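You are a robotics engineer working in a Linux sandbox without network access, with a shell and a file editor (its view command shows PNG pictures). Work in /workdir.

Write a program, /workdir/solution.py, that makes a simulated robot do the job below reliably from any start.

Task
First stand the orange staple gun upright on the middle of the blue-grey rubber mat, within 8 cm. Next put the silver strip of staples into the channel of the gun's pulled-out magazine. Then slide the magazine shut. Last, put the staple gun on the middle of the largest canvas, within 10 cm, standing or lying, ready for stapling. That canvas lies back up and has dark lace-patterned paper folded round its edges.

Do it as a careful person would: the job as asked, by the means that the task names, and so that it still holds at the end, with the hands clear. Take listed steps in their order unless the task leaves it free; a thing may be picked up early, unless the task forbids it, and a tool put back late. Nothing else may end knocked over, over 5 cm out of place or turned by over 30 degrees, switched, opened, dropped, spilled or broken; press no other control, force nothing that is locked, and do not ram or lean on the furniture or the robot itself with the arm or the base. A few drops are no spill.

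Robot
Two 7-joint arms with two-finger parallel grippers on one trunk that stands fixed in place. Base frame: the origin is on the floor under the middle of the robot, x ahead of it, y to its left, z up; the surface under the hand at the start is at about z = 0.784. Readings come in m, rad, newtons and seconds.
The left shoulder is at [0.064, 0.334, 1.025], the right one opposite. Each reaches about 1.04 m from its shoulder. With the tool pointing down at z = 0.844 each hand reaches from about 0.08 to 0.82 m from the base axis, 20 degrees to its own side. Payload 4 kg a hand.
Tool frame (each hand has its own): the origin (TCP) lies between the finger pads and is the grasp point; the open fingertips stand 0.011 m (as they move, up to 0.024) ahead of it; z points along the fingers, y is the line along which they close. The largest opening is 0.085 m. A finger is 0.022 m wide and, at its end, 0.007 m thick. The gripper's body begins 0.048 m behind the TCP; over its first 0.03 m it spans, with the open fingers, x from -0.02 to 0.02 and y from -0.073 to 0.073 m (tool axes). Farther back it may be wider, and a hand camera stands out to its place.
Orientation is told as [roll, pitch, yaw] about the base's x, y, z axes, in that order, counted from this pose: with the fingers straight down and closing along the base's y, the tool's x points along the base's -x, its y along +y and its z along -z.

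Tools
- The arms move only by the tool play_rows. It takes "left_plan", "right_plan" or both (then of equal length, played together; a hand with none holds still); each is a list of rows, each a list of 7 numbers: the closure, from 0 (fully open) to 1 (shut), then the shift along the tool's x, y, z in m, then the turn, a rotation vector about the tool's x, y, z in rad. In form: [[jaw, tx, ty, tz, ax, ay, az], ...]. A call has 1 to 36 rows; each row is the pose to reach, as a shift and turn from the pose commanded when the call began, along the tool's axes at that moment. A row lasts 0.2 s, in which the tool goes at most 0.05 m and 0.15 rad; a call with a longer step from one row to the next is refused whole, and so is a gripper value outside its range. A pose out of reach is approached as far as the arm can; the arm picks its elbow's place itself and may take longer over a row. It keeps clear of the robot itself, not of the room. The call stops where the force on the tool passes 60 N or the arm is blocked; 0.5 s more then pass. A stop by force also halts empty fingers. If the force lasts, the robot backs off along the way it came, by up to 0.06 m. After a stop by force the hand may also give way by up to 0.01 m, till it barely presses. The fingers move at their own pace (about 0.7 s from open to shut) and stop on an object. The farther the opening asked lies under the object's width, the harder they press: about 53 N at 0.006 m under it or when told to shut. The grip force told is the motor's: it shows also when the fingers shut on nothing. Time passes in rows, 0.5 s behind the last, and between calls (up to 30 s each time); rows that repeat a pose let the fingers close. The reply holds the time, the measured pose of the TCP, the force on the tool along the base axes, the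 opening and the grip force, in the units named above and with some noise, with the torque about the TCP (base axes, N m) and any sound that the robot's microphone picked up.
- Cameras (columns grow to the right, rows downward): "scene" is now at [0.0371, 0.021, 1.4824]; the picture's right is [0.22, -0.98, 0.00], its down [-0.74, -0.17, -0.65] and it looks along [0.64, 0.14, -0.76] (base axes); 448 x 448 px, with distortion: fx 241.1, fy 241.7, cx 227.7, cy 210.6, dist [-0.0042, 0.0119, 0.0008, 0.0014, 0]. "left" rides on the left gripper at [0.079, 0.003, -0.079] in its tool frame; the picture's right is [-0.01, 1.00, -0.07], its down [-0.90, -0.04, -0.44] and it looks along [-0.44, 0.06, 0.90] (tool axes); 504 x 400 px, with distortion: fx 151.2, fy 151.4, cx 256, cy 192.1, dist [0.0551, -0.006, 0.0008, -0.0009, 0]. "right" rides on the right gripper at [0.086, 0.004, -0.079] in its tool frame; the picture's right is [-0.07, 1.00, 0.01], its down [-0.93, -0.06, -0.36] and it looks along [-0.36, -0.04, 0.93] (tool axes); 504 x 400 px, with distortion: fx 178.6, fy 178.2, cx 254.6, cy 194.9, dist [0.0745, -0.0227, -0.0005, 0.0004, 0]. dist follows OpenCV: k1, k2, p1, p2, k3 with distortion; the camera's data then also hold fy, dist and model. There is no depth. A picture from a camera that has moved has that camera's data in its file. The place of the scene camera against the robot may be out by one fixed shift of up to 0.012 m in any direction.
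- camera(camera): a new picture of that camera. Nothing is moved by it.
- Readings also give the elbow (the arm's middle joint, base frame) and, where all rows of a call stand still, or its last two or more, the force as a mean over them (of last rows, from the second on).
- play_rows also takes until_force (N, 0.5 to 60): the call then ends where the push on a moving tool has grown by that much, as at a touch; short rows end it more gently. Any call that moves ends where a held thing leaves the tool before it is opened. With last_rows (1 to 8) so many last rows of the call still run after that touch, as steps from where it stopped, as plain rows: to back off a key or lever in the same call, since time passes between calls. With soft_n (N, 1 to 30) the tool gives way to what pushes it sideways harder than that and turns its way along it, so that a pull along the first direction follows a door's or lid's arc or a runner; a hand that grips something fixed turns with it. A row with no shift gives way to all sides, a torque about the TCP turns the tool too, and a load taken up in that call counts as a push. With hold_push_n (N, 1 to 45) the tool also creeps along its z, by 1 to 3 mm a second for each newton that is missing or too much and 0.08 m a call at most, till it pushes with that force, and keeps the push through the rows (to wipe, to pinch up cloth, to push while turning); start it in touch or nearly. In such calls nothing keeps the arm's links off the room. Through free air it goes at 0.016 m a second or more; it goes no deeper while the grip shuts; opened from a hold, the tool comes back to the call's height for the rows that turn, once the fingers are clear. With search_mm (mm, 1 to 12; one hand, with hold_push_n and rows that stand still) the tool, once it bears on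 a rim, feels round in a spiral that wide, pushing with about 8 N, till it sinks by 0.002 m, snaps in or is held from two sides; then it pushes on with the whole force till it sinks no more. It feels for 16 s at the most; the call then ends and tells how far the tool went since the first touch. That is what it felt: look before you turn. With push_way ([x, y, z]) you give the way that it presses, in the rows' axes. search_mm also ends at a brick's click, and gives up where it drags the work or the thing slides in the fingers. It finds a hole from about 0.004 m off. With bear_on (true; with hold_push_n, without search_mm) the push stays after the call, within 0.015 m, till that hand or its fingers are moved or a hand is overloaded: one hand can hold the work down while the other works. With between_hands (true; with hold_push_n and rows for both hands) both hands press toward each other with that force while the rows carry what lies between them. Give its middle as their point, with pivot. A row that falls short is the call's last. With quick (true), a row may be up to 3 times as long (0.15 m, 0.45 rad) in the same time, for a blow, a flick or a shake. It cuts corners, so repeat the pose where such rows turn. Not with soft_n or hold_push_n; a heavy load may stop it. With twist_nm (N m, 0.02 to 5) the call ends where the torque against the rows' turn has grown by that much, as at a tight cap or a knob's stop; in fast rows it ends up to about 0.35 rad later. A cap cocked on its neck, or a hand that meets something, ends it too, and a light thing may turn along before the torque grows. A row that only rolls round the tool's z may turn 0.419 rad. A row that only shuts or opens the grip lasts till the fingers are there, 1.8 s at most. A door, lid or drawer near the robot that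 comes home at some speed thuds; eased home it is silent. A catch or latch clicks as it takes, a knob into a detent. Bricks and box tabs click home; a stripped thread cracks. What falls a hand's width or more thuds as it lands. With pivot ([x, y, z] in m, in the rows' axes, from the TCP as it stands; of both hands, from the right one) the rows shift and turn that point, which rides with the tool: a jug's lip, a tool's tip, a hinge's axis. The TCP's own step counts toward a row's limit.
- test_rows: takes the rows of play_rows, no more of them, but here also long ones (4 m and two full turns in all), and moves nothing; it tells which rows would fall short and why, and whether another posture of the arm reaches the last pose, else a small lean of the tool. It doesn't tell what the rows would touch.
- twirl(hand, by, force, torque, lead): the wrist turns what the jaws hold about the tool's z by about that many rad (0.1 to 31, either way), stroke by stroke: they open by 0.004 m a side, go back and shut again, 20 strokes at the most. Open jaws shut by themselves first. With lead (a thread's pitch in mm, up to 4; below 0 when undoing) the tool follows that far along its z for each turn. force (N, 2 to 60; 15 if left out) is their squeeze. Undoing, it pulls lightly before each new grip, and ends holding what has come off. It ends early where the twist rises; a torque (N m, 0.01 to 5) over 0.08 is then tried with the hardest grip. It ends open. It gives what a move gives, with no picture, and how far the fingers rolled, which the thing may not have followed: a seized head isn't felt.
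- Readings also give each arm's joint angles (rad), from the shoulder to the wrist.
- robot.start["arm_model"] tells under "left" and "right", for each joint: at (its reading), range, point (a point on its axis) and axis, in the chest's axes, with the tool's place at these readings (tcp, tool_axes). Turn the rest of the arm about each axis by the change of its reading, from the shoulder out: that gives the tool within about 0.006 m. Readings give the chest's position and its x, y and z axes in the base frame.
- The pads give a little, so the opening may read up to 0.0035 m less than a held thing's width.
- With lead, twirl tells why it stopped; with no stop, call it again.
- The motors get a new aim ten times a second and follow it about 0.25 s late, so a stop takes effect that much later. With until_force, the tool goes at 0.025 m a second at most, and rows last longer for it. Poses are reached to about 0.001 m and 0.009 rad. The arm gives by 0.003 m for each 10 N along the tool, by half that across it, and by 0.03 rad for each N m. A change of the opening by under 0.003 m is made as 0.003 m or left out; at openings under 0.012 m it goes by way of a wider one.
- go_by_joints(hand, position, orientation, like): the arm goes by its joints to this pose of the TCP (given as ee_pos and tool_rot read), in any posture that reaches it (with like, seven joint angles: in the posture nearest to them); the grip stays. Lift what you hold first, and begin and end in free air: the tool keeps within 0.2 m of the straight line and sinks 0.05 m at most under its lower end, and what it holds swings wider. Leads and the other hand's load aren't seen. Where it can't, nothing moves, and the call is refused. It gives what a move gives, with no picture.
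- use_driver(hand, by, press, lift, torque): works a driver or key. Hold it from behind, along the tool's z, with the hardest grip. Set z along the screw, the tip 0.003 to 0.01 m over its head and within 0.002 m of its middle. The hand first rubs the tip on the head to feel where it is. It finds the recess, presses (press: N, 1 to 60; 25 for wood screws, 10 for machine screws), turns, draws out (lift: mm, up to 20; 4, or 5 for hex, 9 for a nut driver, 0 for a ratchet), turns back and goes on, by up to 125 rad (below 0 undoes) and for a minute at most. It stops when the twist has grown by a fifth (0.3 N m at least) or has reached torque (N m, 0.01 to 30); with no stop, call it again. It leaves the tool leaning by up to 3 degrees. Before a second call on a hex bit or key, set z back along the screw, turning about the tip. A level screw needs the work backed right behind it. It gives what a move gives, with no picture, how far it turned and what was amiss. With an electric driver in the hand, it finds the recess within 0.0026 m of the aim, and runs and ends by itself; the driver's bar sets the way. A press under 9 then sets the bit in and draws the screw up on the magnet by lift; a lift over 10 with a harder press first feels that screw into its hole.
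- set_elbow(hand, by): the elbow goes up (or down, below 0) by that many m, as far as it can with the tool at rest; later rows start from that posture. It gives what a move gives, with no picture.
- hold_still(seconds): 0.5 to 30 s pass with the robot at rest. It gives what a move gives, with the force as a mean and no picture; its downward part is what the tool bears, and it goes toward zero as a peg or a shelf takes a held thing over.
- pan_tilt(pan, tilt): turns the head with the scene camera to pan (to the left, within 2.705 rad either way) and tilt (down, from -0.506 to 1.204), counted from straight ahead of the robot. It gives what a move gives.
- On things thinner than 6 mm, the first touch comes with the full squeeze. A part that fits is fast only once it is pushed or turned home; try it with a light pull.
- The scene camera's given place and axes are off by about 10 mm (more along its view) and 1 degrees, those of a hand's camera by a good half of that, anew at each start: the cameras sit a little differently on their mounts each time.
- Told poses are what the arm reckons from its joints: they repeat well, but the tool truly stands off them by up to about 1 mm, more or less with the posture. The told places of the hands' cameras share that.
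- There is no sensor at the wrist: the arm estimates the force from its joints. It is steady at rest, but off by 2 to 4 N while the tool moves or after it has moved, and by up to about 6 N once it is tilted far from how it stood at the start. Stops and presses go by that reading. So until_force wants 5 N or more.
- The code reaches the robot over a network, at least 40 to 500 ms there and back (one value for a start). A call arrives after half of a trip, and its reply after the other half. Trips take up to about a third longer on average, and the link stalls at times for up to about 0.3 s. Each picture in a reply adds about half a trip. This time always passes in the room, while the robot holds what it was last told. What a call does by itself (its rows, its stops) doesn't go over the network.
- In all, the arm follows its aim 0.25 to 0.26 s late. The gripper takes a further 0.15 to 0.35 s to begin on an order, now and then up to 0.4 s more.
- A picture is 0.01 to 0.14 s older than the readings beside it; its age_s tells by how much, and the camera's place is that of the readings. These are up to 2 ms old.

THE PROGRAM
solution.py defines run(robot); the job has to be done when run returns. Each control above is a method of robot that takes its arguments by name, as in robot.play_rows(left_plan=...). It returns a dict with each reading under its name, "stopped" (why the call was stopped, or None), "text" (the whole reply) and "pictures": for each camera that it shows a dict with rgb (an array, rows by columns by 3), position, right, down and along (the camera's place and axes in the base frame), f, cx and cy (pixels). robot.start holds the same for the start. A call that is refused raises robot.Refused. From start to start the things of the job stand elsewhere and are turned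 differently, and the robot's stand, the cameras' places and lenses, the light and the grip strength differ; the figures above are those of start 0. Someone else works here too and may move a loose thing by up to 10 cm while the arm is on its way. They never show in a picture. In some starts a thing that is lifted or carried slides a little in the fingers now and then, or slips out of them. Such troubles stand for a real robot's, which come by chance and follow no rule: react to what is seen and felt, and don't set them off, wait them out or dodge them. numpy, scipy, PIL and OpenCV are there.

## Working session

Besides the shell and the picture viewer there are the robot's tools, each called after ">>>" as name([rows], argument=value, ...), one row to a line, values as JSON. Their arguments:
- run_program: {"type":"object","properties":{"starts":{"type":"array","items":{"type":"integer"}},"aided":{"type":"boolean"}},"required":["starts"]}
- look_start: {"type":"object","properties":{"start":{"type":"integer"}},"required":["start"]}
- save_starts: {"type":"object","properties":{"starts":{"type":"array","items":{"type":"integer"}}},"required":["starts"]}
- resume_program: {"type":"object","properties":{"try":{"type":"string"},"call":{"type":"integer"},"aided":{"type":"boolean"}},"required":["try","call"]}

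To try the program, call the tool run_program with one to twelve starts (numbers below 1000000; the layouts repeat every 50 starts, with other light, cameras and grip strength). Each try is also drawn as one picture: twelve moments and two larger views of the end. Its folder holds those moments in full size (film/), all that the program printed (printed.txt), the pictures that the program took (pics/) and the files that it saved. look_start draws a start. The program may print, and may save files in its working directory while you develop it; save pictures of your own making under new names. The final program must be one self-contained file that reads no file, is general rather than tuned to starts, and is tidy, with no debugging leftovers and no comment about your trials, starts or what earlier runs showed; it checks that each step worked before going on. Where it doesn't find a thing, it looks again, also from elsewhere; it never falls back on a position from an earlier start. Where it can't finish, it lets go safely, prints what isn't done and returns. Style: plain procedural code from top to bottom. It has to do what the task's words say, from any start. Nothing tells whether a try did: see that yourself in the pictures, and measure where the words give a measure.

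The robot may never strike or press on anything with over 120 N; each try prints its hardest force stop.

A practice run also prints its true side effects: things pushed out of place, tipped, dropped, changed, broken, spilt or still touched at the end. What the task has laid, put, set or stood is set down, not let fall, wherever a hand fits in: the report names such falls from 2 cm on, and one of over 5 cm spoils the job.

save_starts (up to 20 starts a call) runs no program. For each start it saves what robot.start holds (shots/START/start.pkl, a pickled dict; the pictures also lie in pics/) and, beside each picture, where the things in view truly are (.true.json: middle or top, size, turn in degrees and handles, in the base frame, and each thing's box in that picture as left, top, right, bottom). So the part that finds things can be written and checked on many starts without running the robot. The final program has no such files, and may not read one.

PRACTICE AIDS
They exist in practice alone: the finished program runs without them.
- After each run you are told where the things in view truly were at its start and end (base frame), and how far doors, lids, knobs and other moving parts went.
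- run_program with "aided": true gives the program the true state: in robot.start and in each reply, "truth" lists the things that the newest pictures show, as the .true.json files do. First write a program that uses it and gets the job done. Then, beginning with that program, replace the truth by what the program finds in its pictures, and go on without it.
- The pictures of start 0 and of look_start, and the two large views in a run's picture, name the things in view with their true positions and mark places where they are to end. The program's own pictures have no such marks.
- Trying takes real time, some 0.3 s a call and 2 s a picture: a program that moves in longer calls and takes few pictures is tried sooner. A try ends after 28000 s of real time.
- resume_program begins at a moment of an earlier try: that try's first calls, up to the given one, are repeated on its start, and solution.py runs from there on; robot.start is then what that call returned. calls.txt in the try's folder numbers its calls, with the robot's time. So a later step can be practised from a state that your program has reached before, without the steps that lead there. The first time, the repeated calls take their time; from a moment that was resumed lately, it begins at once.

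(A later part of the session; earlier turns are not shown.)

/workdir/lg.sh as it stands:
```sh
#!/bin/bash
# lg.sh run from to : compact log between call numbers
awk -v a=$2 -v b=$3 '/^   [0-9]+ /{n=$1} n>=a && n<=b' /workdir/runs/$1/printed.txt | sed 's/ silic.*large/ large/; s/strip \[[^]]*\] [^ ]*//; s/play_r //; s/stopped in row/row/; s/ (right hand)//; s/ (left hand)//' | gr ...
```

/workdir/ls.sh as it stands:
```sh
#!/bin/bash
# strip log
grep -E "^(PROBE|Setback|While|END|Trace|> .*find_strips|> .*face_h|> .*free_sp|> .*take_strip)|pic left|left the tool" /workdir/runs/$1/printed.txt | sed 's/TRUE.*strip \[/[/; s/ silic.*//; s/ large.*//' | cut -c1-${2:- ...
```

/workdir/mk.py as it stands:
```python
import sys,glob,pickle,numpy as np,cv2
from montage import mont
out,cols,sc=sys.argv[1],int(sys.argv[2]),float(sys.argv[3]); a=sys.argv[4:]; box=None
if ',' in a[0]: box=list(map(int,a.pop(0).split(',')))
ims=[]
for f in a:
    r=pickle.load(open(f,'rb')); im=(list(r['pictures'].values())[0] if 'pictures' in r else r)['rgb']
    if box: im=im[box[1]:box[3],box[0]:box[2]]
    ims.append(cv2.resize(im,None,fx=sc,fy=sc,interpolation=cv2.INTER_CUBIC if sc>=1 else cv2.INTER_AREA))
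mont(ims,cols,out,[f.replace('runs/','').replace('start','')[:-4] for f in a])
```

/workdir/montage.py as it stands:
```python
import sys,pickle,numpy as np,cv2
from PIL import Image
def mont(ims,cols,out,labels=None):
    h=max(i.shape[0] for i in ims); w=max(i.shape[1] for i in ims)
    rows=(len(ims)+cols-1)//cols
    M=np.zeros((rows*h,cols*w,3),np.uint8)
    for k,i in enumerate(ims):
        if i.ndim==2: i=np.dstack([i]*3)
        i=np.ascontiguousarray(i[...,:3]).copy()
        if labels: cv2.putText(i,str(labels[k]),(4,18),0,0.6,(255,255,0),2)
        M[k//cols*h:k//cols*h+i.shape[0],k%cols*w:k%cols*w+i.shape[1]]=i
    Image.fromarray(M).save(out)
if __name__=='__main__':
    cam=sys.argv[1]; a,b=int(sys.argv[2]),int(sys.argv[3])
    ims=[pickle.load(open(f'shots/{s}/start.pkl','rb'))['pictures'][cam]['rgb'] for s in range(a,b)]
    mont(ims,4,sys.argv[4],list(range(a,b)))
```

```bash
cd /workdir && ./ls.sh 027_start14 | head -70
```

```text
   2 pic left [0.46, 0.192, 0.789] -179.0/180
   5 pic left [0.46, 0.192, 0.789] -179.0/180
   8 pic left [0.46, 0.192, 0.789] -179.0/180
   12 pic left [0.46, 0.192, 0.789] -179.0/180
> hover_over_strip/find_strips (([0.4608 0.196  0.7927] 1.6057 0.8079)) 2.1s
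   15 pic left [0.46, 0.192, 0.789] -179.0/180
> hover_over_strip/find_strips (([0.4608 0.1976 0.7927] 1.5708 0.8234)) 2.0s
> take_strip/find_strip None 4.2s
PROBE [ 0.0126 -0.0005 -0.0014]
> take_strip/crown_is_up False 0.0s
> x/take_strip False 4.2s
> roll_strip/free_spot [0.5    0.25   0.7847] 0.0s
   58 pic left [0.498, 0.246, 0.789] -92.0/180
> hover_over_strip/find_strips (([0.5032 0.2452 0.7927] 3.1067 0.4763)) 2.2s
   61 pic left [0.498, 0.246, 0.789] -92.0/180
> hover_over_strip/find_strips (([0.5032 0.246  0.7927] 3.0718 0.6308)) 2.2s
> take_strip/find_strip None 4.4s
PROBE [-0.0011 -0.0121 -0.0004]
> take_strip/crown_is_up False 0.0s
> x/take_strip False 4.5s
> roll_strip/free_spot [0.5    0.25   0.7847] 0.0s
   111 pic left [0.5, 0.258, 0.789] 90.0/0
> hover_over_strip/find_strips (([0.5064 0.258  0.7927] 0.0000 0.4202)) 2.2s
   115 pic left [0.5, 0.258, 0.789] 90.0/0
   118 pic left [0.5, 0.258, 0.789] 90.0/0
   121 pic left [0.5, 0.258, 0.789] 90.0/0
> find_strip/find_strips (([0.4988 0.2572 0.7927] 0.0000 0.3871) ([0.3968 0.1468 0.7927] 3.0718 0.2658) ([0.4352 0.1324 0.7927] 0.0698 0.0811) ([0.5324 0.2416 0.7927] 2.0246 0.0755) ([0.4652 0.112  0.
   125 pic left [0.5, 0.258, 0.789] 90.0/0
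> hover_over_strip/find_strips (([0.5028 0.258  0.7927] 0.0000 0.4527)) 2.3s
   128 pic left [0.5, 0.258, 0.789] 90.0/0
> hover_over_strip/find_strips (([0.502  0.258  0.7927] 0.0000 0.7997)) 2.2s
> take_strip/find_strip None 8.6s
PROBE [ 0.0009 -0.0127  0.0044]
> take_strip/crown_is_up True 0.0s
> x/take_strip True 8.6s
> roll_strip/free_spot [0.5    0.25   0.7847] 0.0s
   177 pic left [0.501, 0.257, 0.789] -96.0/180
> hover_over_strip/find_strips (([0.5056 0.2556 0.7927] 3.0718 0.3532)) 2.3s
   181 pic left [0.501, 0.257, 0.789] -96.0/180
   184 pic left [0.501, 0.257, 0.789] -96.0/180
   187 pic left [0.501, 0.257, 0.789] -96.0/180
> find_strip/find_strips (([0.3956 0.1468 0.7927] 3.0718 0.2967) ([0.5024 0.2572 0.7927] 3.0020 0.2690) ([0.4664 0.2596 0.7927] 2.9322 0.0770) ([0.4628 0.1156 0.7927] 2.2340 0.0740) ([0.536  0.2452 0.
   191 pic left [0.501, 0.257, 0.789] -96.0/180
> hover_over_strip/find_strips (([0.3948 0.1348 0.7927] 2.8623 0.3387)) 2.4s
   196 pic left [0.501, 0.257, 0.789] -96.0/180
> hover_over_strip/find_strips (([0.5056 0.2556 0.7927] 3.0369 0.4254)) 2.3s
   200 pic left [0.501, 0.257, 0.789] -96.0/180
   203 pic left [0.501, 0.257, 0.789] -96.0/180
   206 pic left [0.501, 0.257, 0.789] -96.0/180
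> find_strip/find_strips (([0.5002 0.2564 0.7927] 3.0718 0.7438) ([0.3034 0.1376 0.7927] 0.1396 0.2117) ([0.3826 0.1328 0.7927] 0.3491 0.1892) ([0.2602 0.0956 0.7927] 1.6755 0.1658) ([0.3886 0.0896 0.
   210 pic left [0.501, 0.257, 0.789] -96.0/180
> hover_over_strip/find_strips (([0.505  0.2564 0.7927] 3.0718 0.4765)) 2.1s
   213 pic left [0.501, 0.257, 0.789] -96.0/180
> hover_over_strip/find_strips (([0.5042 0.2564 0.7927] 3.0718 0.8055)) 2.1s
> take_strip/find_strip None 14.9s
PROBE [-0.0011 -0.0125 -0.0015]
> take_strip/crown_is_up False 0.0s
> x/take_strip False 14.9s
> roll_strip/free_spot [0.5    0.25   0.7847] 0.0s
   257 pic left [0.498, 0.251, 0.791] 88.0/90
> hover_over_strip/find_strips (([0.4976 0.2492 0.7927] 3.1067 0.3901)) 2.0s
   261 pic left [0.498, 0.251, 0.791] 88.0/90
   264 pic left [0.498, 0.251, 0.791] 88.0/90
   267 pic left [0.498, 0.251, 0.791] 88.0/90
> find_strip/find_strips (([0.398  0.1468 0.7927] 3.0718 0.3031) ([0.5    0.2488 0.7927] 0.0000 0.2899) ([0.3884 0.1108 0.7927] 1.5359 0.0860) ([0.5396 0.2512 0.7927] 0.1396 0.0760) ([0.3608 0.1408 0.
   271 pic left [0.498, 0.251, 0.791] 88.0/90
> hover_over_strip/find_strips (([0.3852 0.1532 0.7927] 3.0718 0.2431)) 2.0s
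   276 pic left [0.498, 0.251, 0.791] 88.0/90
> hover_over_strip/find_strips (([0.4976 0.2496 0.7927] 3.1067 0.4099)) 2.0s
   280 pic left [0.498, 0.251, 0.791] 88.0/90
```

```bash
cd /workdir && python3 mk.py v/a.png 7 3 205,140,275,290 runs/027_start14/s{058,061,111,128,177,213,257}*.pkl; ./lg.sh 027_start14 36 56 170 | grep -v "^>"
```

```text
   36 L t245 [0.4611, 0.2027, 0.8125] F[1.4, -1.0, 0.4] o0.0116/23 q[ 0.5   0.6   0.28  1.92 -0.25  0.66 -1.64] el1.37   
   37 L t246 [0.4613, 0.2027, 0.8525] F[0.8, -0.8, 0.6] o0.0116/23 q[ 0.53  0.52  0.31  1.88 -0.22  0.77 -1.67] el1.39   
   38 L t249 [0.495, 0.2501, 0.8509] F[2.1, -0.9, 1.9] o0.0116/22 q[ 0.67  0.64  0.74  1.83 -0.54  0.89 -2.81] el1.36   
   39 L t253 [0.4955, 0.2497, 0.8124] F[0.7, -0.3, 1.8] o0.0116/23 q[ 0.63  0.7   0.69  1.86 -0.61  0.8  -2.75] el1.34 6 row 15: the force on the tool changed by as muc 
   40 L t254 [0.4957, 0.2496, 0.8124] F[0.6, -0.8, 1.5] o0.0116/23 q[ 0.63  0.7   0.69  1.86 -0.61  0.8  -2.75] el1.34 6 row 3: the force on the tool changed by as much 
   41 L t255 [0.4957, 0.2496, 0.8124] F[0.7, -0.8, 1.5] o0.0264/0 q[ 0.63  0.7   0.69  1.86 -0.61  0.8  -2.75] el1.34   
   42 L t256 [0.4946, 0.2501, 0.8726] F[-0.3, 0.8, -0.3] o0.0264/0 q[ 0.69  0.6   0.77  1.81 -0.51  0.94 -2.83] el1.37   
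   43 L t261 [0.4977, 0.2472, 0.8573] F[1.8, 0.0, -0.2] o0.0768/0 q[ 0.31  0.84  0.16  1.31 -0.04  1.44 -0.99] el1.30   
   44 L t265 [0.4999, 0.2437, 0.8417] F[1.7, -3.6, -0.1] o0.0768/0 q[ 0.19  0.7  -0.35  1.69  0.62  1.05  0.7 ] el1.35   
   45 L t266 [0.5, 0.2487, 0.8057] F[0.5, -1.3, 1.4] o0.0768/0 q[ 0.2   0.76 -0.32  1.72  0.66  0.97  0.66] el1.33   
   46 L t267 [0.5002, 0.2486, 0.8069] F[0.3, -0.6, 0.6] o0.0768/0 q[ 0.19  0.76 -0.32  1.72  0.66  0.98  0.67] el1.33   
   47 L t269 [0.5004, 0.2484, 0.8074] F[0.5, -0.8, 0.8] o0.0600/24 q[ 0.19  0.76 -0.32  1.72  0.66  0.98  0.67] el1.33   
   48 L t270 [0.5002, 0.2435, 0.8259] F[0.7, -0.1, 0.1] o0.0600/23 q[ 0.18  0.73 -0.36  1.7   0.65  1.03  0.68] el1.34   
   49 L t272 [0.5005, 0.2664, 0.8191] F[0.7, -0.2, -0.3] o0.0600/23 q[-1.03  1.36 -1.09  1.69  0.13  0.87  1.8 ] el1.12   
   50 L t275 [0.5001, 0.2664, 0.8041] F[1.6, -0.1, 1.8] o0.0600/23 q[-1.02  1.39 -1.08  1.68  0.14  0.86  1.81] el1.11 6 row 11: the force on the tool changed by as muc 
   51 L t276 [0.5002, 0.2666, 0.8041] F[1.5, 0.2, 1.5] o0.0600/22 q[-1.02  1.39 -1.08  1.68  0.14  0.86  1.81] el1.11 6 row 3: the force on the tool changed by as much 
   52 L t278 [0.4999, 0.2656, 0.8039] F[1.8, 0.1, 0.9] o0.0804/0 q[-1.02  1.39 -1.08  1.68  0.14  0.85  1.81] el1.11   
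   53 L t279 [0.5002, 0.2659, 0.8645] F[1.1, 0.0, -0.4] o0.0804/0 q[-1.04  1.28 -1.14  1.7   0.09  0.91  1.75] el1.15   
   54 L t280 [0.4997, 0.267, 0.9947] F[0.3, 0.0, -0.1] o0.0272/0 q[-1.09  1.07 -1.29  1.64 -0.04  1.08  1.62] el1.23   
   55 L t284 [0.5012, 0.2499, 0.9948] F[1.9, -1.4, 0.5] o0.0272/0 q[-0.18  0.42 -0.52  1.55  0.22  1.22 -0.38] el1.41   
   56 L t285 [0.4988, 0.2498, 0.9015] F[0.2, -0.7, -0.3] o0.0272/0 q[-0.14  0.53 -0.47  1.71  0.28  0.97 -0.44] el1.39   
```

View /workdir/v/a.png

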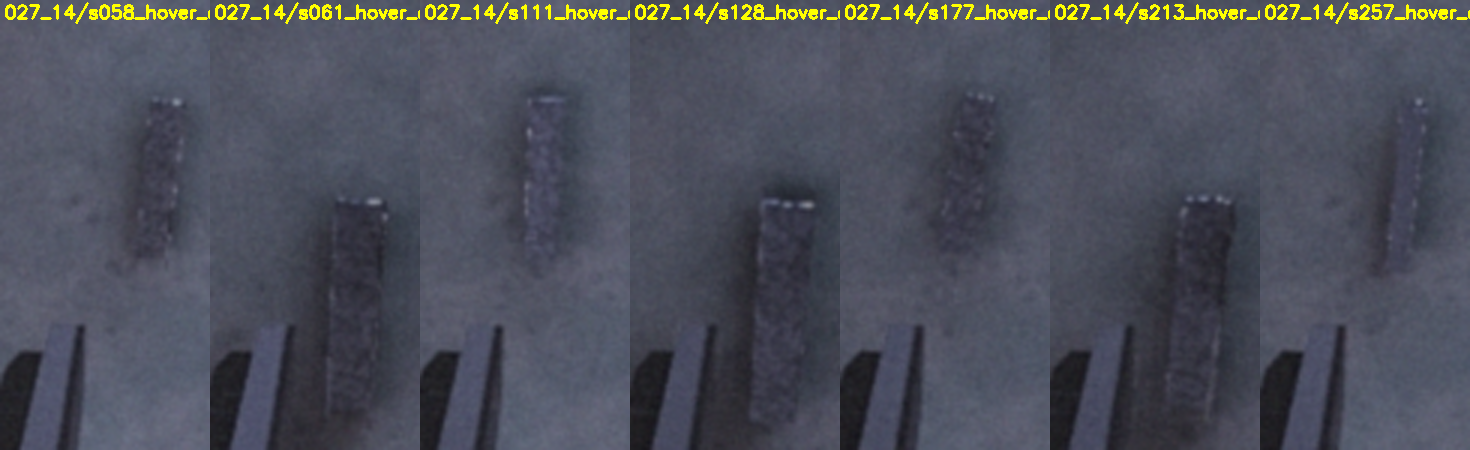

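```bash
cd /workdir && ls && cat build.sh && wc -l p*.py && cat p0.py
```

```text
F.npy
build.sh
cal.pkl
dbg.py
ds.py
e0.py
e1.py
e2.py
e3.py
e4.py
e5.py
ed.py
lg.sh
ls.sh
mc.py
mk.py
montage.py
mp.py
old
p0.py
p1.py
p2.py
p3.py
pics
pre.py
runs
shots
sm.sh
solution.py
start0
t1.py
t10.py
t11.py
t12.py
t13.py
t14.py
t15.py
t16.py
t17.py
t18.py
t19.py
t2.py
t20.py
t21.py
t22.py
t23.py
t24.py
t3.py
t30.py
t31.py
t32.py
t33.py
t34.py
t4.py
t5.py
t6.py
t7.py
t8.py
t9.py
tr.py
v
vis0.py
x1.py
x2.py
x3.py
x4.py
x5.py
x6.py
x7.py
xkin.py
xlib.py
#!/bin/bash
cd /workdir; cat p0.py p1.py p2.py p3.py "$@" > solution.py; python3 -c "import solution" && wc -l solution.py
  201 p0.py
  141 p1.py
  156 p2.py
  683 p3.py
   20 pre.py
 1201 total
"""Stands the staple gun on the mat, loads and shuts its magazine, and puts it on the largest canvas.

The right hand handles the gun; the left hand handles the strip and pushes the magazine.
"""
from itertools import product
from types import SimpleNamespace

import cv2
import numpy as np
from numpy.linalg import norm
from scipy.ndimage import gaussian_filter, map_coordinates
from scipy.optimize import least_squares
from scipy.spatial.transform import Rotation

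X, Y, Z = np.eye(3)
DOWN = np.diag([-1.0, 1.0, -1.0])


# ---------------------------------------------------------------- geometry

def unit(v):
    return np.asarray(v, float) / norm(v)


def turn(vector):
    """Rotation matrix of a rotation vector."""
    return cv2.Rodrigues(np.asarray(vector, float))[0]


def turn_of(matrix):
    return Rotation.from_matrix(matrix).as_rotvec()


def heading(angle):
    return np.array([np.cos(angle), np.sin(angle), 0.0])


def azimuth(v):
    return np.arctan2(v[1], v[0])


def flat(v):
    return np.array([v[0], v[1], 0.0])


def axes(z, x):
    """Axes (as columns) with this z, and with x as near to the given one as it can be."""
    z = unit(z)
    x = unit(x - z * (z @ x))
    return np.column_stack([x, np.cross(z, x), z])


def at(pose, local):
    """Where points lie that are given in a pose, which is (origin, axes)."""
    return pose[0] + np.asarray(local) @ pose[1].T


def within(pose, points):
    return (points - pose[0]) @ pose[1]


def compose(pose, local_pose):
    return at(pose, local_pose[0]), pose[1] @ local_pose[1]


def inverse(pose):
    return -pose[0] @ pose[1], pose[1].T


# ---------------------------------------------------------------- pictures

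def corrected(view, error):
    """The view with its camera shifted and turned by error, in the camera's own axes."""
    return dict(view, pos=view["pos"] + error[:3] @ view["R"], R=turn(error[3:]) @ view["R"])


def project(view, points):
    """Pixels of points; those behind the camera or far aside land outside the picture."""
    q = (points - view["pos"]) @ view["R"].T
    x, y = (q[..., i] / np.maximum(q[..., 2], 1e-3) for i in (0, 1))
    k1, k2, p1, p2, k3 = view["dist"]
    r2 = np.minimum(x * x + y * y, view["rim"])
    gain = 1 + k1 * r2 + k2 * r2 ** 2 + k3 * r2 ** 3 + np.clip(2 * (p1 * y + p2 * x), -0.02, 0.02)
    return np.stack([x * gain + p2 * r2, y * gain + p1 * r2], -1) * view["f"] + view["c"]


def rays(view, pixels):
    seen = (pixels - view["c"]) / view["f"]
    k1, k2, p1, p2, k3 = view["dist"]
    q = seen
    for _ in range(8):
        r2 = np.minimum((q * q).sum(-1, keepdims=True), view["rim"])
        gain = 1 + k1 * r2 + k2 * r2 ** 2 + k3 * r2 ** 3 + 2 * (q @ [[p2], [p1]])
        q = (seen - r2 * [p2, p1]) / gain
    return q @ view["R"][:2] + view["R"][2]


def on_level(view, pixels, height):
    d = rays(view, pixels)
    return view["pos"] + d * (height - view["pos"][2]) / np.minimum(d[..., 2:], -1e-3)


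def make_view(picture):
    height, width = picture["rgb"].shape[:2]
    f = np.array([picture["f"], picture.get("fy", picture["f"])])
    return {"rgb": np.ascontiguousarray(picture["rgb"], np.uint8), "pos": np.array(picture["position"], float),
            "R": np.array([picture["right"], picture["down"], picture["along"]], float),
            "f": f, "c": np.array([picture["cx"], picture["cy"]]), "dist": picture.get("dist", [0] * 5),
            "rim": 0.27 * (height ** 2 + width ** 2) / f[0] ** 2, "free": np.ones((height, width), np.float32)}


def past_gripper(view, tcp, tool, opening):
    """Mask of the pixels of a hand's picture that its own gripper leaves free."""
    height, width = view["free"].shape
    d = rays(view, np.stack(np.meshgrid(np.arange(0.5, width, 2), np.arange(0.5, height, 2)), -1)) @ tool
    eye = (view["pos"] - tcp) @ tool
    tip = 0.027 - 0.013 * (opening / 0.085) ** 2
    hidden = np.zeros(d.shape[:2], bool)
    for x, ahead in ((-0.013, tip), (0.0, tip), (0.014, tip), (0.022, tip - 0.04)):
        p = eye + d * (x - eye[0]) / np.minimum(d[..., :1], -1e-3)
        out = np.abs(p[..., 1]) - opening / 2
        hidden |= (out > -0.001) & (p[..., 2] < np.minimum(ahead, tip - 1.5 * (out - 0.012))) | (p[..., 2] < -0.045)
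    return cv2.resize((~hidden).astype(np.float32), (width, height), interpolation=cv2.INTER_NEAREST)


def level_grid(centre, half, step, angle=0.0):
    """Points of a level square about centre; the columns run along angle."""
    a = np.arange(-round(half / step), round(half / step) + 1) * step
    return centre + a[None, :, None] * heading(angle) + a[:, None, None] * heading(angle + np.pi / 2)


def sample(view, image, points):
    """What an image of the view shows at a grid of points, and which of them it sees."""
    uv = project(view, points).astype(np.float32)
    seen = cv2.remap(view["free"], uv, None, cv2.INTER_LINEAR) > 0.99
    return cv2.remap(image, uv, None, cv2.INTER_LINEAR, borderMode=cv2.BORDER_REPLICATE), seen


def blur(image, sigma):
    return cv2.GaussianBlur(image, (0, 0), sigma)


def shrink(mask, size):
    return cv2.erode(mask.astype(np.uint8), np.ones((size, size), np.uint8)) > 0


def log_colour(view):
    return np.log(view["rgb"].astype(np.float32) + 20)


# ---------------------------------------------------------------- camera calibration

def table_matches(views, height):
    """Pixel pairs of patches of the table top that two of the views both show."""
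    centre = flat(np.mean([on_level(v, v["c"] - [0, 50], height) for v in views], 0)) + height * Z
    step, half, reach = 0.0015, 14, 20
    grid = level_grid(centre, 0.33, step)
    maps = []
    for view in views:
        grey, seen = sample(view, blur(log_colour(view).mean(-1), 0.6), grid)
        seen &= norm(grid - view["pos"], axis=-1) < 1.9 * (view["pos"][2] - height)
        maps.append((np.tanh((blur(grey, 1.0) - blur(grey, 3.5)) / 0.03), shrink(seen, 2 * half + 7)))
    places = range(half + reach, len(grid) - half - reach, 16)
    matches = []
    for i, (a, seen_a) in enumerate(maps):
        for j, (b, seen_b) in enumerate(maps[:i]):
            pairs = []
            for r, c in [(r, c) for r in places for c in places if seen_a[r, c] and seen_b[r, c]]:
                n = half + reach
                score = cv2.matchTemplate(b[r - n:r + n + 1, c - n:c + n + 1],
                                          a[r - half:r + half + 1, c - half:c + half + 1], cv2.TM_CCOEFF_NORMED)
                _, best, _, (x, y) = cv2.minMaxLoc(score)
                if best < 0.5 or min(x, y) < 1 or max(x, y) >= 2 * reach:
                    continue
                peak = [k - reach + (s[2] - s[0]) / (4 * s[1] - 2 * s[0] - 2 * s[2] + 1e-9)
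                        for k, s in ((x, score[y, x - 1:x + 2]), (y, score[y - 1:y + 2, x]))]
                if cv2.circle(score, (x, y), 4, 0, -1).max() < best - 0.1:
                    pairs.append([grid[r, c], grid[r, c] + step * flat(peak)])
            if pairs:
                pairs = np.array(pairs)
                matches.append((i, j, project(views[i], pairs[:, 0]), project(views[j], pairs[:, 1])))
    return matches


def calibrate(views, height):
    """How a hand's camera truly sits, the table's height, and how many patches agree on that."""
    def misfit(x):
        fixed = [corrected(v, x[:6]) for v in views]
        return np.concatenate([(on_level(fixed[i], a, x[6]) - on_level(fixed[j], b, x[6]))[:, :2]
                               for i, j, a, b in matches])

    x = np.r_[np.zeros(6), height]
    for scales in ((0.01, 0.005, 0.003, 0.002, 0.001), (0.002, 0.001, 0.001, 0.0007)):
        matches = table_matches([corrected(v, x[:6]) for v in views], x[6])
        if not matches:
            return np.zeros(6), height, 0
        for scale in scales:
            weight = 1 / (1 + (misfit(x) ** 2).sum(1, keepdims=True) / scale ** 2) / scale
            x = least_squares(lambda x: np.r_[(misfit(x) * weight).ravel(), x[:3] / 0.005, x[3:6] / 0.008],
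                              x, x_scale=0.01, max_nfev=4).x
    return x[:6], x[6], int((norm(misfit(x), axis=1) < 0.001).sum())
```

```bash
cd /workdir && cat p1.py p2.py
```

```text
# ---------------------------------------------------------------- finding the gun
# A gun pose is (origin, frame): the middle of its sole, and as columns the directions
# to its rear, to its side and to its top. Outlines are (rearward, upward, half thickness).

BODY = np.array([(-65, 17, 13), (93, 17, 13), (94, 36, 13), (86, 51, 13), (70, 68, 11.5), (50, 82, 10), (25, 97, 8),
                 (0, 108.5, 7), (-23, 115, 7), (-59, 117, 10), (-72, 116, 11), (-86, 109, 11), (-94, 59, 13.5),
                 (-73, 54.5, 13.5)]) / 1000
HOLE = np.array([(-52, 58, 13), (-40, 47, 13), (53, 46.5, 13), (50, 54, 9), (41, 61, 10), (19, 74, 11), (-2, 83, 10),
                 (-15, 87, 9), (-40, 88, 10), (-48, 83, 13)]) / 1000
LEVER = np.array([(-57, 117, 10), (-34, 135, 10), (8, 146, 10), (63, 151, 10), (97, 146, 10), (92, 131, 10),
                  (60, 134, 10), (10, 128, 10), (-25, 115, 10)]) / 1000
NOSE = np.array([(-92, 2, 12), (-62, 2, 12), (-72, 53, 12), (-94, 57, 12)]) / 1000
HEAD = BODY[-5:]
GUN_MIDDLE = np.array([0.0, 0.0, 0.0595])


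def faces(outline):
    return np.array([outline[:, [0, 2, 1]] * [1, side, 1] for side in (1, -1)])


def prism(view, pose, outlines):
    """Mask of a slab of the gun whose faces have these outlines."""
    mask = np.zeros(view["free"].shape, np.uint8)
    rings = [np.round(np.clip(project(view, at(pose, faces(o))), -3000, 3000) * 8).astype(np.int32) for o in outlines]
    for side in (0, 1):
        cv2.fillPoly(mask, [ring[side] for ring in rings], 1, shift=3)
    for a, b in rings:
        for quad in np.stack([a, np.roll(a, 1, 0), np.roll(b, 1, 0), b], 1):
            cv2.fillPoly(mask, [quad], 1, shift=3)
    return mask > 0


def signed_distance(mask):
    inside, outside = (cv2.distanceTransform(m.astype(np.uint8), cv2.DIST_L2, 5) for m in (mask, ~mask))
    return np.clip(np.where(mask, 0.5 - inside, outside - 0.5), -300, 300)


def read(image, pixels):
    return map_coordinates(image, [pixels[..., 1], pixels[..., 0]], order=1, mode="nearest")


def mark_orange(view):
    """Adds the orange patches of the picture to the view."""
    rgb = blur(view["rgb"].astype(np.float32), 0.7)
    red, green = rgb[..., 0] + 10, rgb[..., 1] + 10
    cast = np.clip(np.median(red / green), 0.8, 1.2)
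    excess = red - np.minimum(green * cast, 265)
    share = excess / red
    near, about = (cv2.dilate(excess, np.ones((n, n))) for n in (5, 41))
    mask = (share > 0.14) & (excess > 0.4 * about) | (red > 230) & (red - green > 30) & (excess > 20)
    mask = mask & (excess > 0.45 * near) | (share > 0.5) & (excess > 30) & (excess > 0.25 * about)
    _, labels = cv2.connectedComponents(mask.astype(np.uint8), connectivity=4)
    strong = np.bincount(labels.ravel(), ((share > 0.36) & (excess > 45) & mask).ravel())
    view["patches"] = labels * (strong > 3 + 0.03 * np.bincount(labels.ravel()))[labels]
    view["orange"] = view["patches"] > 0
    view["to_orange"] = blur(signed_distance(view["orange"]), 0.8)
    view["clear"] = (view["free"] > 0) & ((rgb[..., 0] < 240) | view["orange"])


def gun_shape(view, pose):
    """Where the gun would show orange."""
    shape = prism(view, pose, [BODY, HOLE])
    eye = within(pose, view["pos"])
    if eye[2] > 0.12:
        shape &= ~prism(view, pose, [LEVER])
    if eye[0] < -0.095:
        shape = shape & ~prism(view, pose, [NOSE]) | prism(view, pose, [HEAD])
    return shape


def gun_match(view, pose):
    """Overlap, 0 to 1, of the gun in this pose with the orange patches that it touches."""
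    shape, clear = gun_shape(view, pose), view["clear"]
    touched = np.bincount(view["patches"][shape], minlength=view["patches"].max() + 1) > 0
    orange = touched[view["patches"]] & view["orange"]
    return np.count_nonzero(shape & orange & clear) / (np.count_nonzero((shape | orange) & clear) + 20)


def fit_gun(view, guess, leeway, pivot=GUN_MIDDLE):
    """Fits the gun's silhouette. leeway: how far it may shift along, and turn about, its own axes."""
    rings = [ring for outline in (BODY, HOLE) for ring in faces(outline)]
    rim = np.concatenate([np.linspace(a, b, int(norm(a - b) / 0.004) + 1, endpoint=False)
                          for ring in rings for a, b in zip(ring, np.roll(ring, 1, 0))]
                         + [faces(BODY)[0] * [1, k, 1] for k in np.linspace(-0.7, 0.7, 7)])
    inner = np.pad(shrink(view["clear"], 5)[3:-3, 3:-3], 3).astype(np.float32)

    def pose(x):
        frame = guess[1] @ turn(x[3:])
        return at(guess, pivot + x[:3]) - frame @ pivot, frame

    def misfit(change):
        gaps = read(view["to_orange"], project(view, at(pose(x + change), rim[used])))
        return np.r_[weight * gaps, (x + change) / leeway]

    x = np.zeros(6)
    for scale in (30, 15, 8, 4, 2, 1.5, 1.5):
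        cover = cv2.blur(gun_shape(view, pose(x)).astype(np.float32), (3, 3))
        pixels = project(view, at(pose(x), rim))
        used = (np.abs(read(cover, pixels) - 0.55) < 0.38) & (read(inner, pixels) > 0.9)
        if used.sum() < 10:
            break
        weight = 0.5 / np.sqrt(scale) / np.hypot(1, (read(view["to_orange"], pixels[used]) / scale) ** 2)
        x = x + least_squares(misfit, np.zeros(6), x_scale=[0.01] * 3 + [0.1] * 3, max_nfev=6).x
    return pose(x), gun_match(view, pose(x))


def stands(pose):
    return pose[1][2, 2] > 0.9


def fit_resting_gun(view, guess):
    standing, lying = [0.05, 0.05, 0.002, 0.01, 0.01, 0.3], [0.05, 0.004, 0.05, 0.05, 0.5, 0.04]
    return fit_gun(view, guess, standing if stands(guess) else lying)


def orange_patches(view, least):
    """The pixels of the largest orange patches, the largest first."""
    sizes = np.bincount(view["patches"].ravel())
    return [np.argwhere(view["patches"] == label)[::3, ::-1]
            for label in 1 + np.argsort(-sizes[1:])[:3] if sizes[label] >= least]


def search_gun(view, table):
    """The gun as it lies or stands in a picture from above, and how well that matches."""
    guesses = []
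    for pixels in orange_patches(view, 60):
        area = np.maximum(-rays(view, pixels)[:, 2], 0.3) ** -3.0
        for side in (1, -1, 0):
            if side:
                middle = np.average(on_level(view, pixels, table + 0.016), 0, area)
            else:
                middle = on_level(view, pixels.mean(0), table + 0.063)
            for angle in np.radians(np.arange(0, 360, 20)):
                frame = axes(side * np.cross(heading(angle), Z) if side else Z, heading(angle))
                pose = middle - frame @ [-0.01, 0, 0.058], frame
                guesses.append((gun_match(view, pose), side, pose))
    guesses.sort(key=lambda g: -g[0])
    fits = [fit_resting_gun(view, g[2]) for side in (1, -1, 0) for g in [g for g in guesses if g[1] == side][:3]]
    return max(fits, key=lambda fit: fit[1], default=(None, 0.0))


# ---------------------------------------------------------------- finding the mat, the canvas and the strip
# Edges are (half length, half width, 1 or -1 as the colour gets warmer or cooler outward).

MAT = SimpleNamespace(name="mat", height=0.006, edges=[(0.155, 0.075, 1)], blue=1.0, least=0.5)
CANVAS = SimpleNamespace(name="canvas", height=0.014, edges=[(0.113, 0.113, 1), (0.147, 0.147, -1)],
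                         blue=1.3, least=0.4)
WALL_TOP = 0.011


def slopes(image):
    return [cv2.Sobel(image, -1, dx, 1 - dx, scale=1 / 8) for dx in (1, 0)]


def line_kernel(size, step, start, end):
    """Filter that averages along a line whose ends are given from the kernel's middle."""
    kernel = np.zeros((size, size), np.uint8)
    a, b = (tuple(int(round(16 * (k / step + size // 2))) for k in p[:2]) for p in (start, end))
    cv2.line(kernel, a, b, 255, 1, cv2.LINE_AA, 4)
    return kernel.astype(np.float32) / kernel.sum()


def sides(half_length, half_width, angle):
    """(outward normal, start, end) of a rectangle's sides about its middle, the long ones first."""
    a, b = heading(angle), heading(angle + np.pi / 2)
    return [(s * n, s * n * out - along, s * n * out + along)
            for n, out, along in ((b, half_width, a * half_length), (a, half_length, b * half_width)) for s in (1, -1)]


def correlate(image, kernel):
    return cv2.filter2D(image.astype(np.float32), -1, kernel.astype(np.float32), borderType=cv2.BORDER_CONSTANT)


def find_rectangle(views, thing, centre, reach):
    """The likeliest place of the mat or the canvas within reach of centre, as (middle, angle, score)."""
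    step = 0.004
    radius = max(np.hypot(a, b) for a, b, _ in thing.edges) + 3 * step
    grid = level_grid(centre, reach + radius, step)
    total, count = 0.0, 0.0
    for view in views:
        colour = blur(log_colour(view), 1.0)
        warmth, seen = sample(view, colour[..., 0] - thing.blue * colour[..., 2], grid)
        seen = shrink(seen & (sample(view, view["to_orange"], grid)[0] > 0), 5)
        slope = np.array(slopes(blur(warmth, 1.2)))
        total = total + seen * slope / np.hypot(norm(slope, axis=0), 0.015)
        count = count + seen
    field = total / np.maximum(count, 1)
    allowed = (norm(grid - centre, axis=-1) < reach).astype(np.uint8)
    best = (centre, 0.0, -1.0)
    for angle in np.radians(np.arange(0, 180, 2)):
        lines = [(sign * n, norm(p - q), line_kernel(2 * int(radius / step) + 1, step, p, q))
                 for a, b, sign in thing.edges for n, p, q in sides(a, b, angle)]
        score = sum(correlate(field[k], sum(n[k] * length * line for n, length, line in lines)) for k in (0, 1))
        _, top, _, (col, row) = cv2.minMaxLoc(score / sum(line[1] for line in lines), allowed)
        best = max(best, (grid[row, col], angle, top), key=lambda found: found[2])
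    return best


def sharp_edges(views, grid):
    """Strength (xx, xy, yy), from 0 to 1, of the sharp edges on a level grid, and where no view sees it."""
    step = norm(grid[0, 1] - grid[0, 0])
    total, weights = 0.0, 0.0
    for view in views:
        grey, seen = sample(view, log_colour(view).mean(-1), grid)
        seen = shrink(seen, 5)
        gx, gy = slopes((blur(grey, 0.0007 / step) - 0.9 * blur(grey, 0.0025 / step)) * 0.001 / step)
        size = np.hypot(gx, gy)
        floor = max(0.008, 5 * np.median(size[seen])) if seen.any() else 1.0
        weight = seen * (0.25 / norm(grid - view["pos"], axis=-1)) ** 3
        total = total + weight * np.array([gx * gx, gx * gy, gy * gy]) / (size ** 2 + floor ** 2)
        weights = weights + weight
    return total / (weights + 0.05), weights == 0


def strip_scores(edges, unseen, step, angle):
    """How much each place looks like a speckled bar of the strip's size that lies by itself at this angle."""
    a, b = heading(angle), heading(angle + np.pi / 2)
    across, lengthwise = (np.tensordot([n[0] ** 2, 2 * n[0] * n[1], n[1] ** 2], edges, 1) for n in (b, a))

    def mean_on(image, *lines):
        kernels = [line_kernel(2 * int(0.055 / step) + 1, 1000 * step, u0 * a + w0 * b, u1 * a + w1 * b)
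                   for u0, w0, u1, w1 in lines]
        return correlate(image, np.mean(kernels, 0))

    flanks = mean_on(across, (-30, 5.6, 30, 5.6), (-30, -5.6, 30, -5.6))
    ends = np.minimum(*(mean_on(lengthwise, (u, -5.6, u, 5.6)) for u in (-30, 30)))
    speckle = mean_on(lengthwise, *((-27, w, 27, w) for w in (-3, 0, 3)))
    streak = mean_on(across, (-27, 0, 27, 0))
    beyond = np.max([mean_on(across + 0.4 * unseen, (u, w, u + 16, w)) for u in (-52, 36) for w in (-5.6, 5.6)], 0)
    beside = mean_on(across + lengthwise, (-30, 18, 30, 18), (-30, -18, 30, -18))
    return 1.45 * flanks + 0.6 * ends + 1.5 * speckle - 0.9 * streak - 1.2 * beyond - 1.5 * beside


def find_strips(views, centre, half, count=1):
    """The likeliest places of the strip about centre, each as (middle of its top, angle, score)."""
    step = 0.0012 if half > 0.1 else 0.0008
    angles = np.radians(np.arange(0, 180, 4 if half > 0.1 else 2))
    grid = level_grid(centre, half + 0.055, step)
    edges, unseen = sharp_edges(views, grid)
    scores = np.array([strip_scores(edges, unseen, step, angle) for angle in angles])
    best = scores.max(0)
    best[np.abs(grid - centre).max(-1) > half] = -1
    found = []
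    for _ in range(count):
        _, top, _, (col, row) = cv2.minMaxLoc(best)
        found.append((grid[row, col], angles[scores[:, row, col].argmax()], top))
        cv2.circle(best, (col, row), int(0.035 / step), -1, -1)
    return found


def band(view, pose, start, end, height, across):
    """Brightness on a level band along a pose's x: the rows run across it, the columns are 1 mm apart."""
    u, w = np.meshgrid(np.arange(start, end, 0.001), across)
    return sample(view, log_colour(view).mean(-1), at(pose, np.stack([u, w, 0 * u + height], -1)))


def centre_on_channel(view, gun, reach, swing):
    """The gun's pose, shifted and swung so that the bright wall tops and the dark cap line up, and a score."""
    step = 0.0001
    across = np.arange(-300, 301) * step
    shifts = np.arange(-reach, reach, step)
    best = (gun, -9.0)
    for angle in np.arange(-swing, swing + 1e-4, 0.004):
        frame = axes(Z, turn(angle * Z) @ gun[1][:, 0])
        pose = at(gun, [0.17, 0, 0]) - 0.17 * frame[:, 0], frame
        grey, seen = band(view, pose, 0.112, 0.186, WALL_TOP, across)
        ridge = gaussian_filter(grey, (4, 1.5)) - gaussian_filter(grey, (15, 1.5))
        walls = (np.tanh(ridge / 0.12) * seen).sum(1) / (seen.sum(1) + 8)
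        grey, seen = band(view, pose, 0.193, 0.202, 0.02, across)
        cap = (np.tanh(gaussian_filter(grey, (5, 1), (1, 0)) / 0.02) * seen).mean(1)
        score = sum(np.interp(shifts + side * 0.0078, across, walls)
                    + 0.5 * side * np.interp(shifts + side * 0.0117, across, cap) for side in (1, -1))
        if score.max() > best[1]:
            best = (pose[0] + shifts[score.argmax()] * frame[:, 1], frame), score.max()
    return best


def speckle_in_channel(view, gun):
    """How speckled the channel's middle is from wall to wall: staples are, its bare floor is not."""
    grey, _ = band(view, gun, 0.118, 0.184, WALL_TOP, np.arange(-0.004, 0.0041, 0.0005))
    fine = gaussian_filter(grey, (1, 0.5)) - gaussian_filter(grey, (1, 2.5))
    return min(np.median(np.abs(half)) for half in np.array_split(fine, 2))


def find_clutter(views, centre):
    """Points about centre where the views show something that is unlike the table top."""
    grid = level_grid(centre, 0.3, 0.005)
    votes, count = 0, 0
    for view in views:
        colour, seen = sample(view, blur(log_colour(view), 1.5), grid)
        if seen.any():
            change = colour - np.median(colour[seen], 0)
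            votes = votes + (seen & ((change.mean(-1) < -0.6) | (np.ptp(change, axis=-1) > 0.6)))
            count = count + seen
    return grid[shrink(votes > 0.6 * count, 2)]
```

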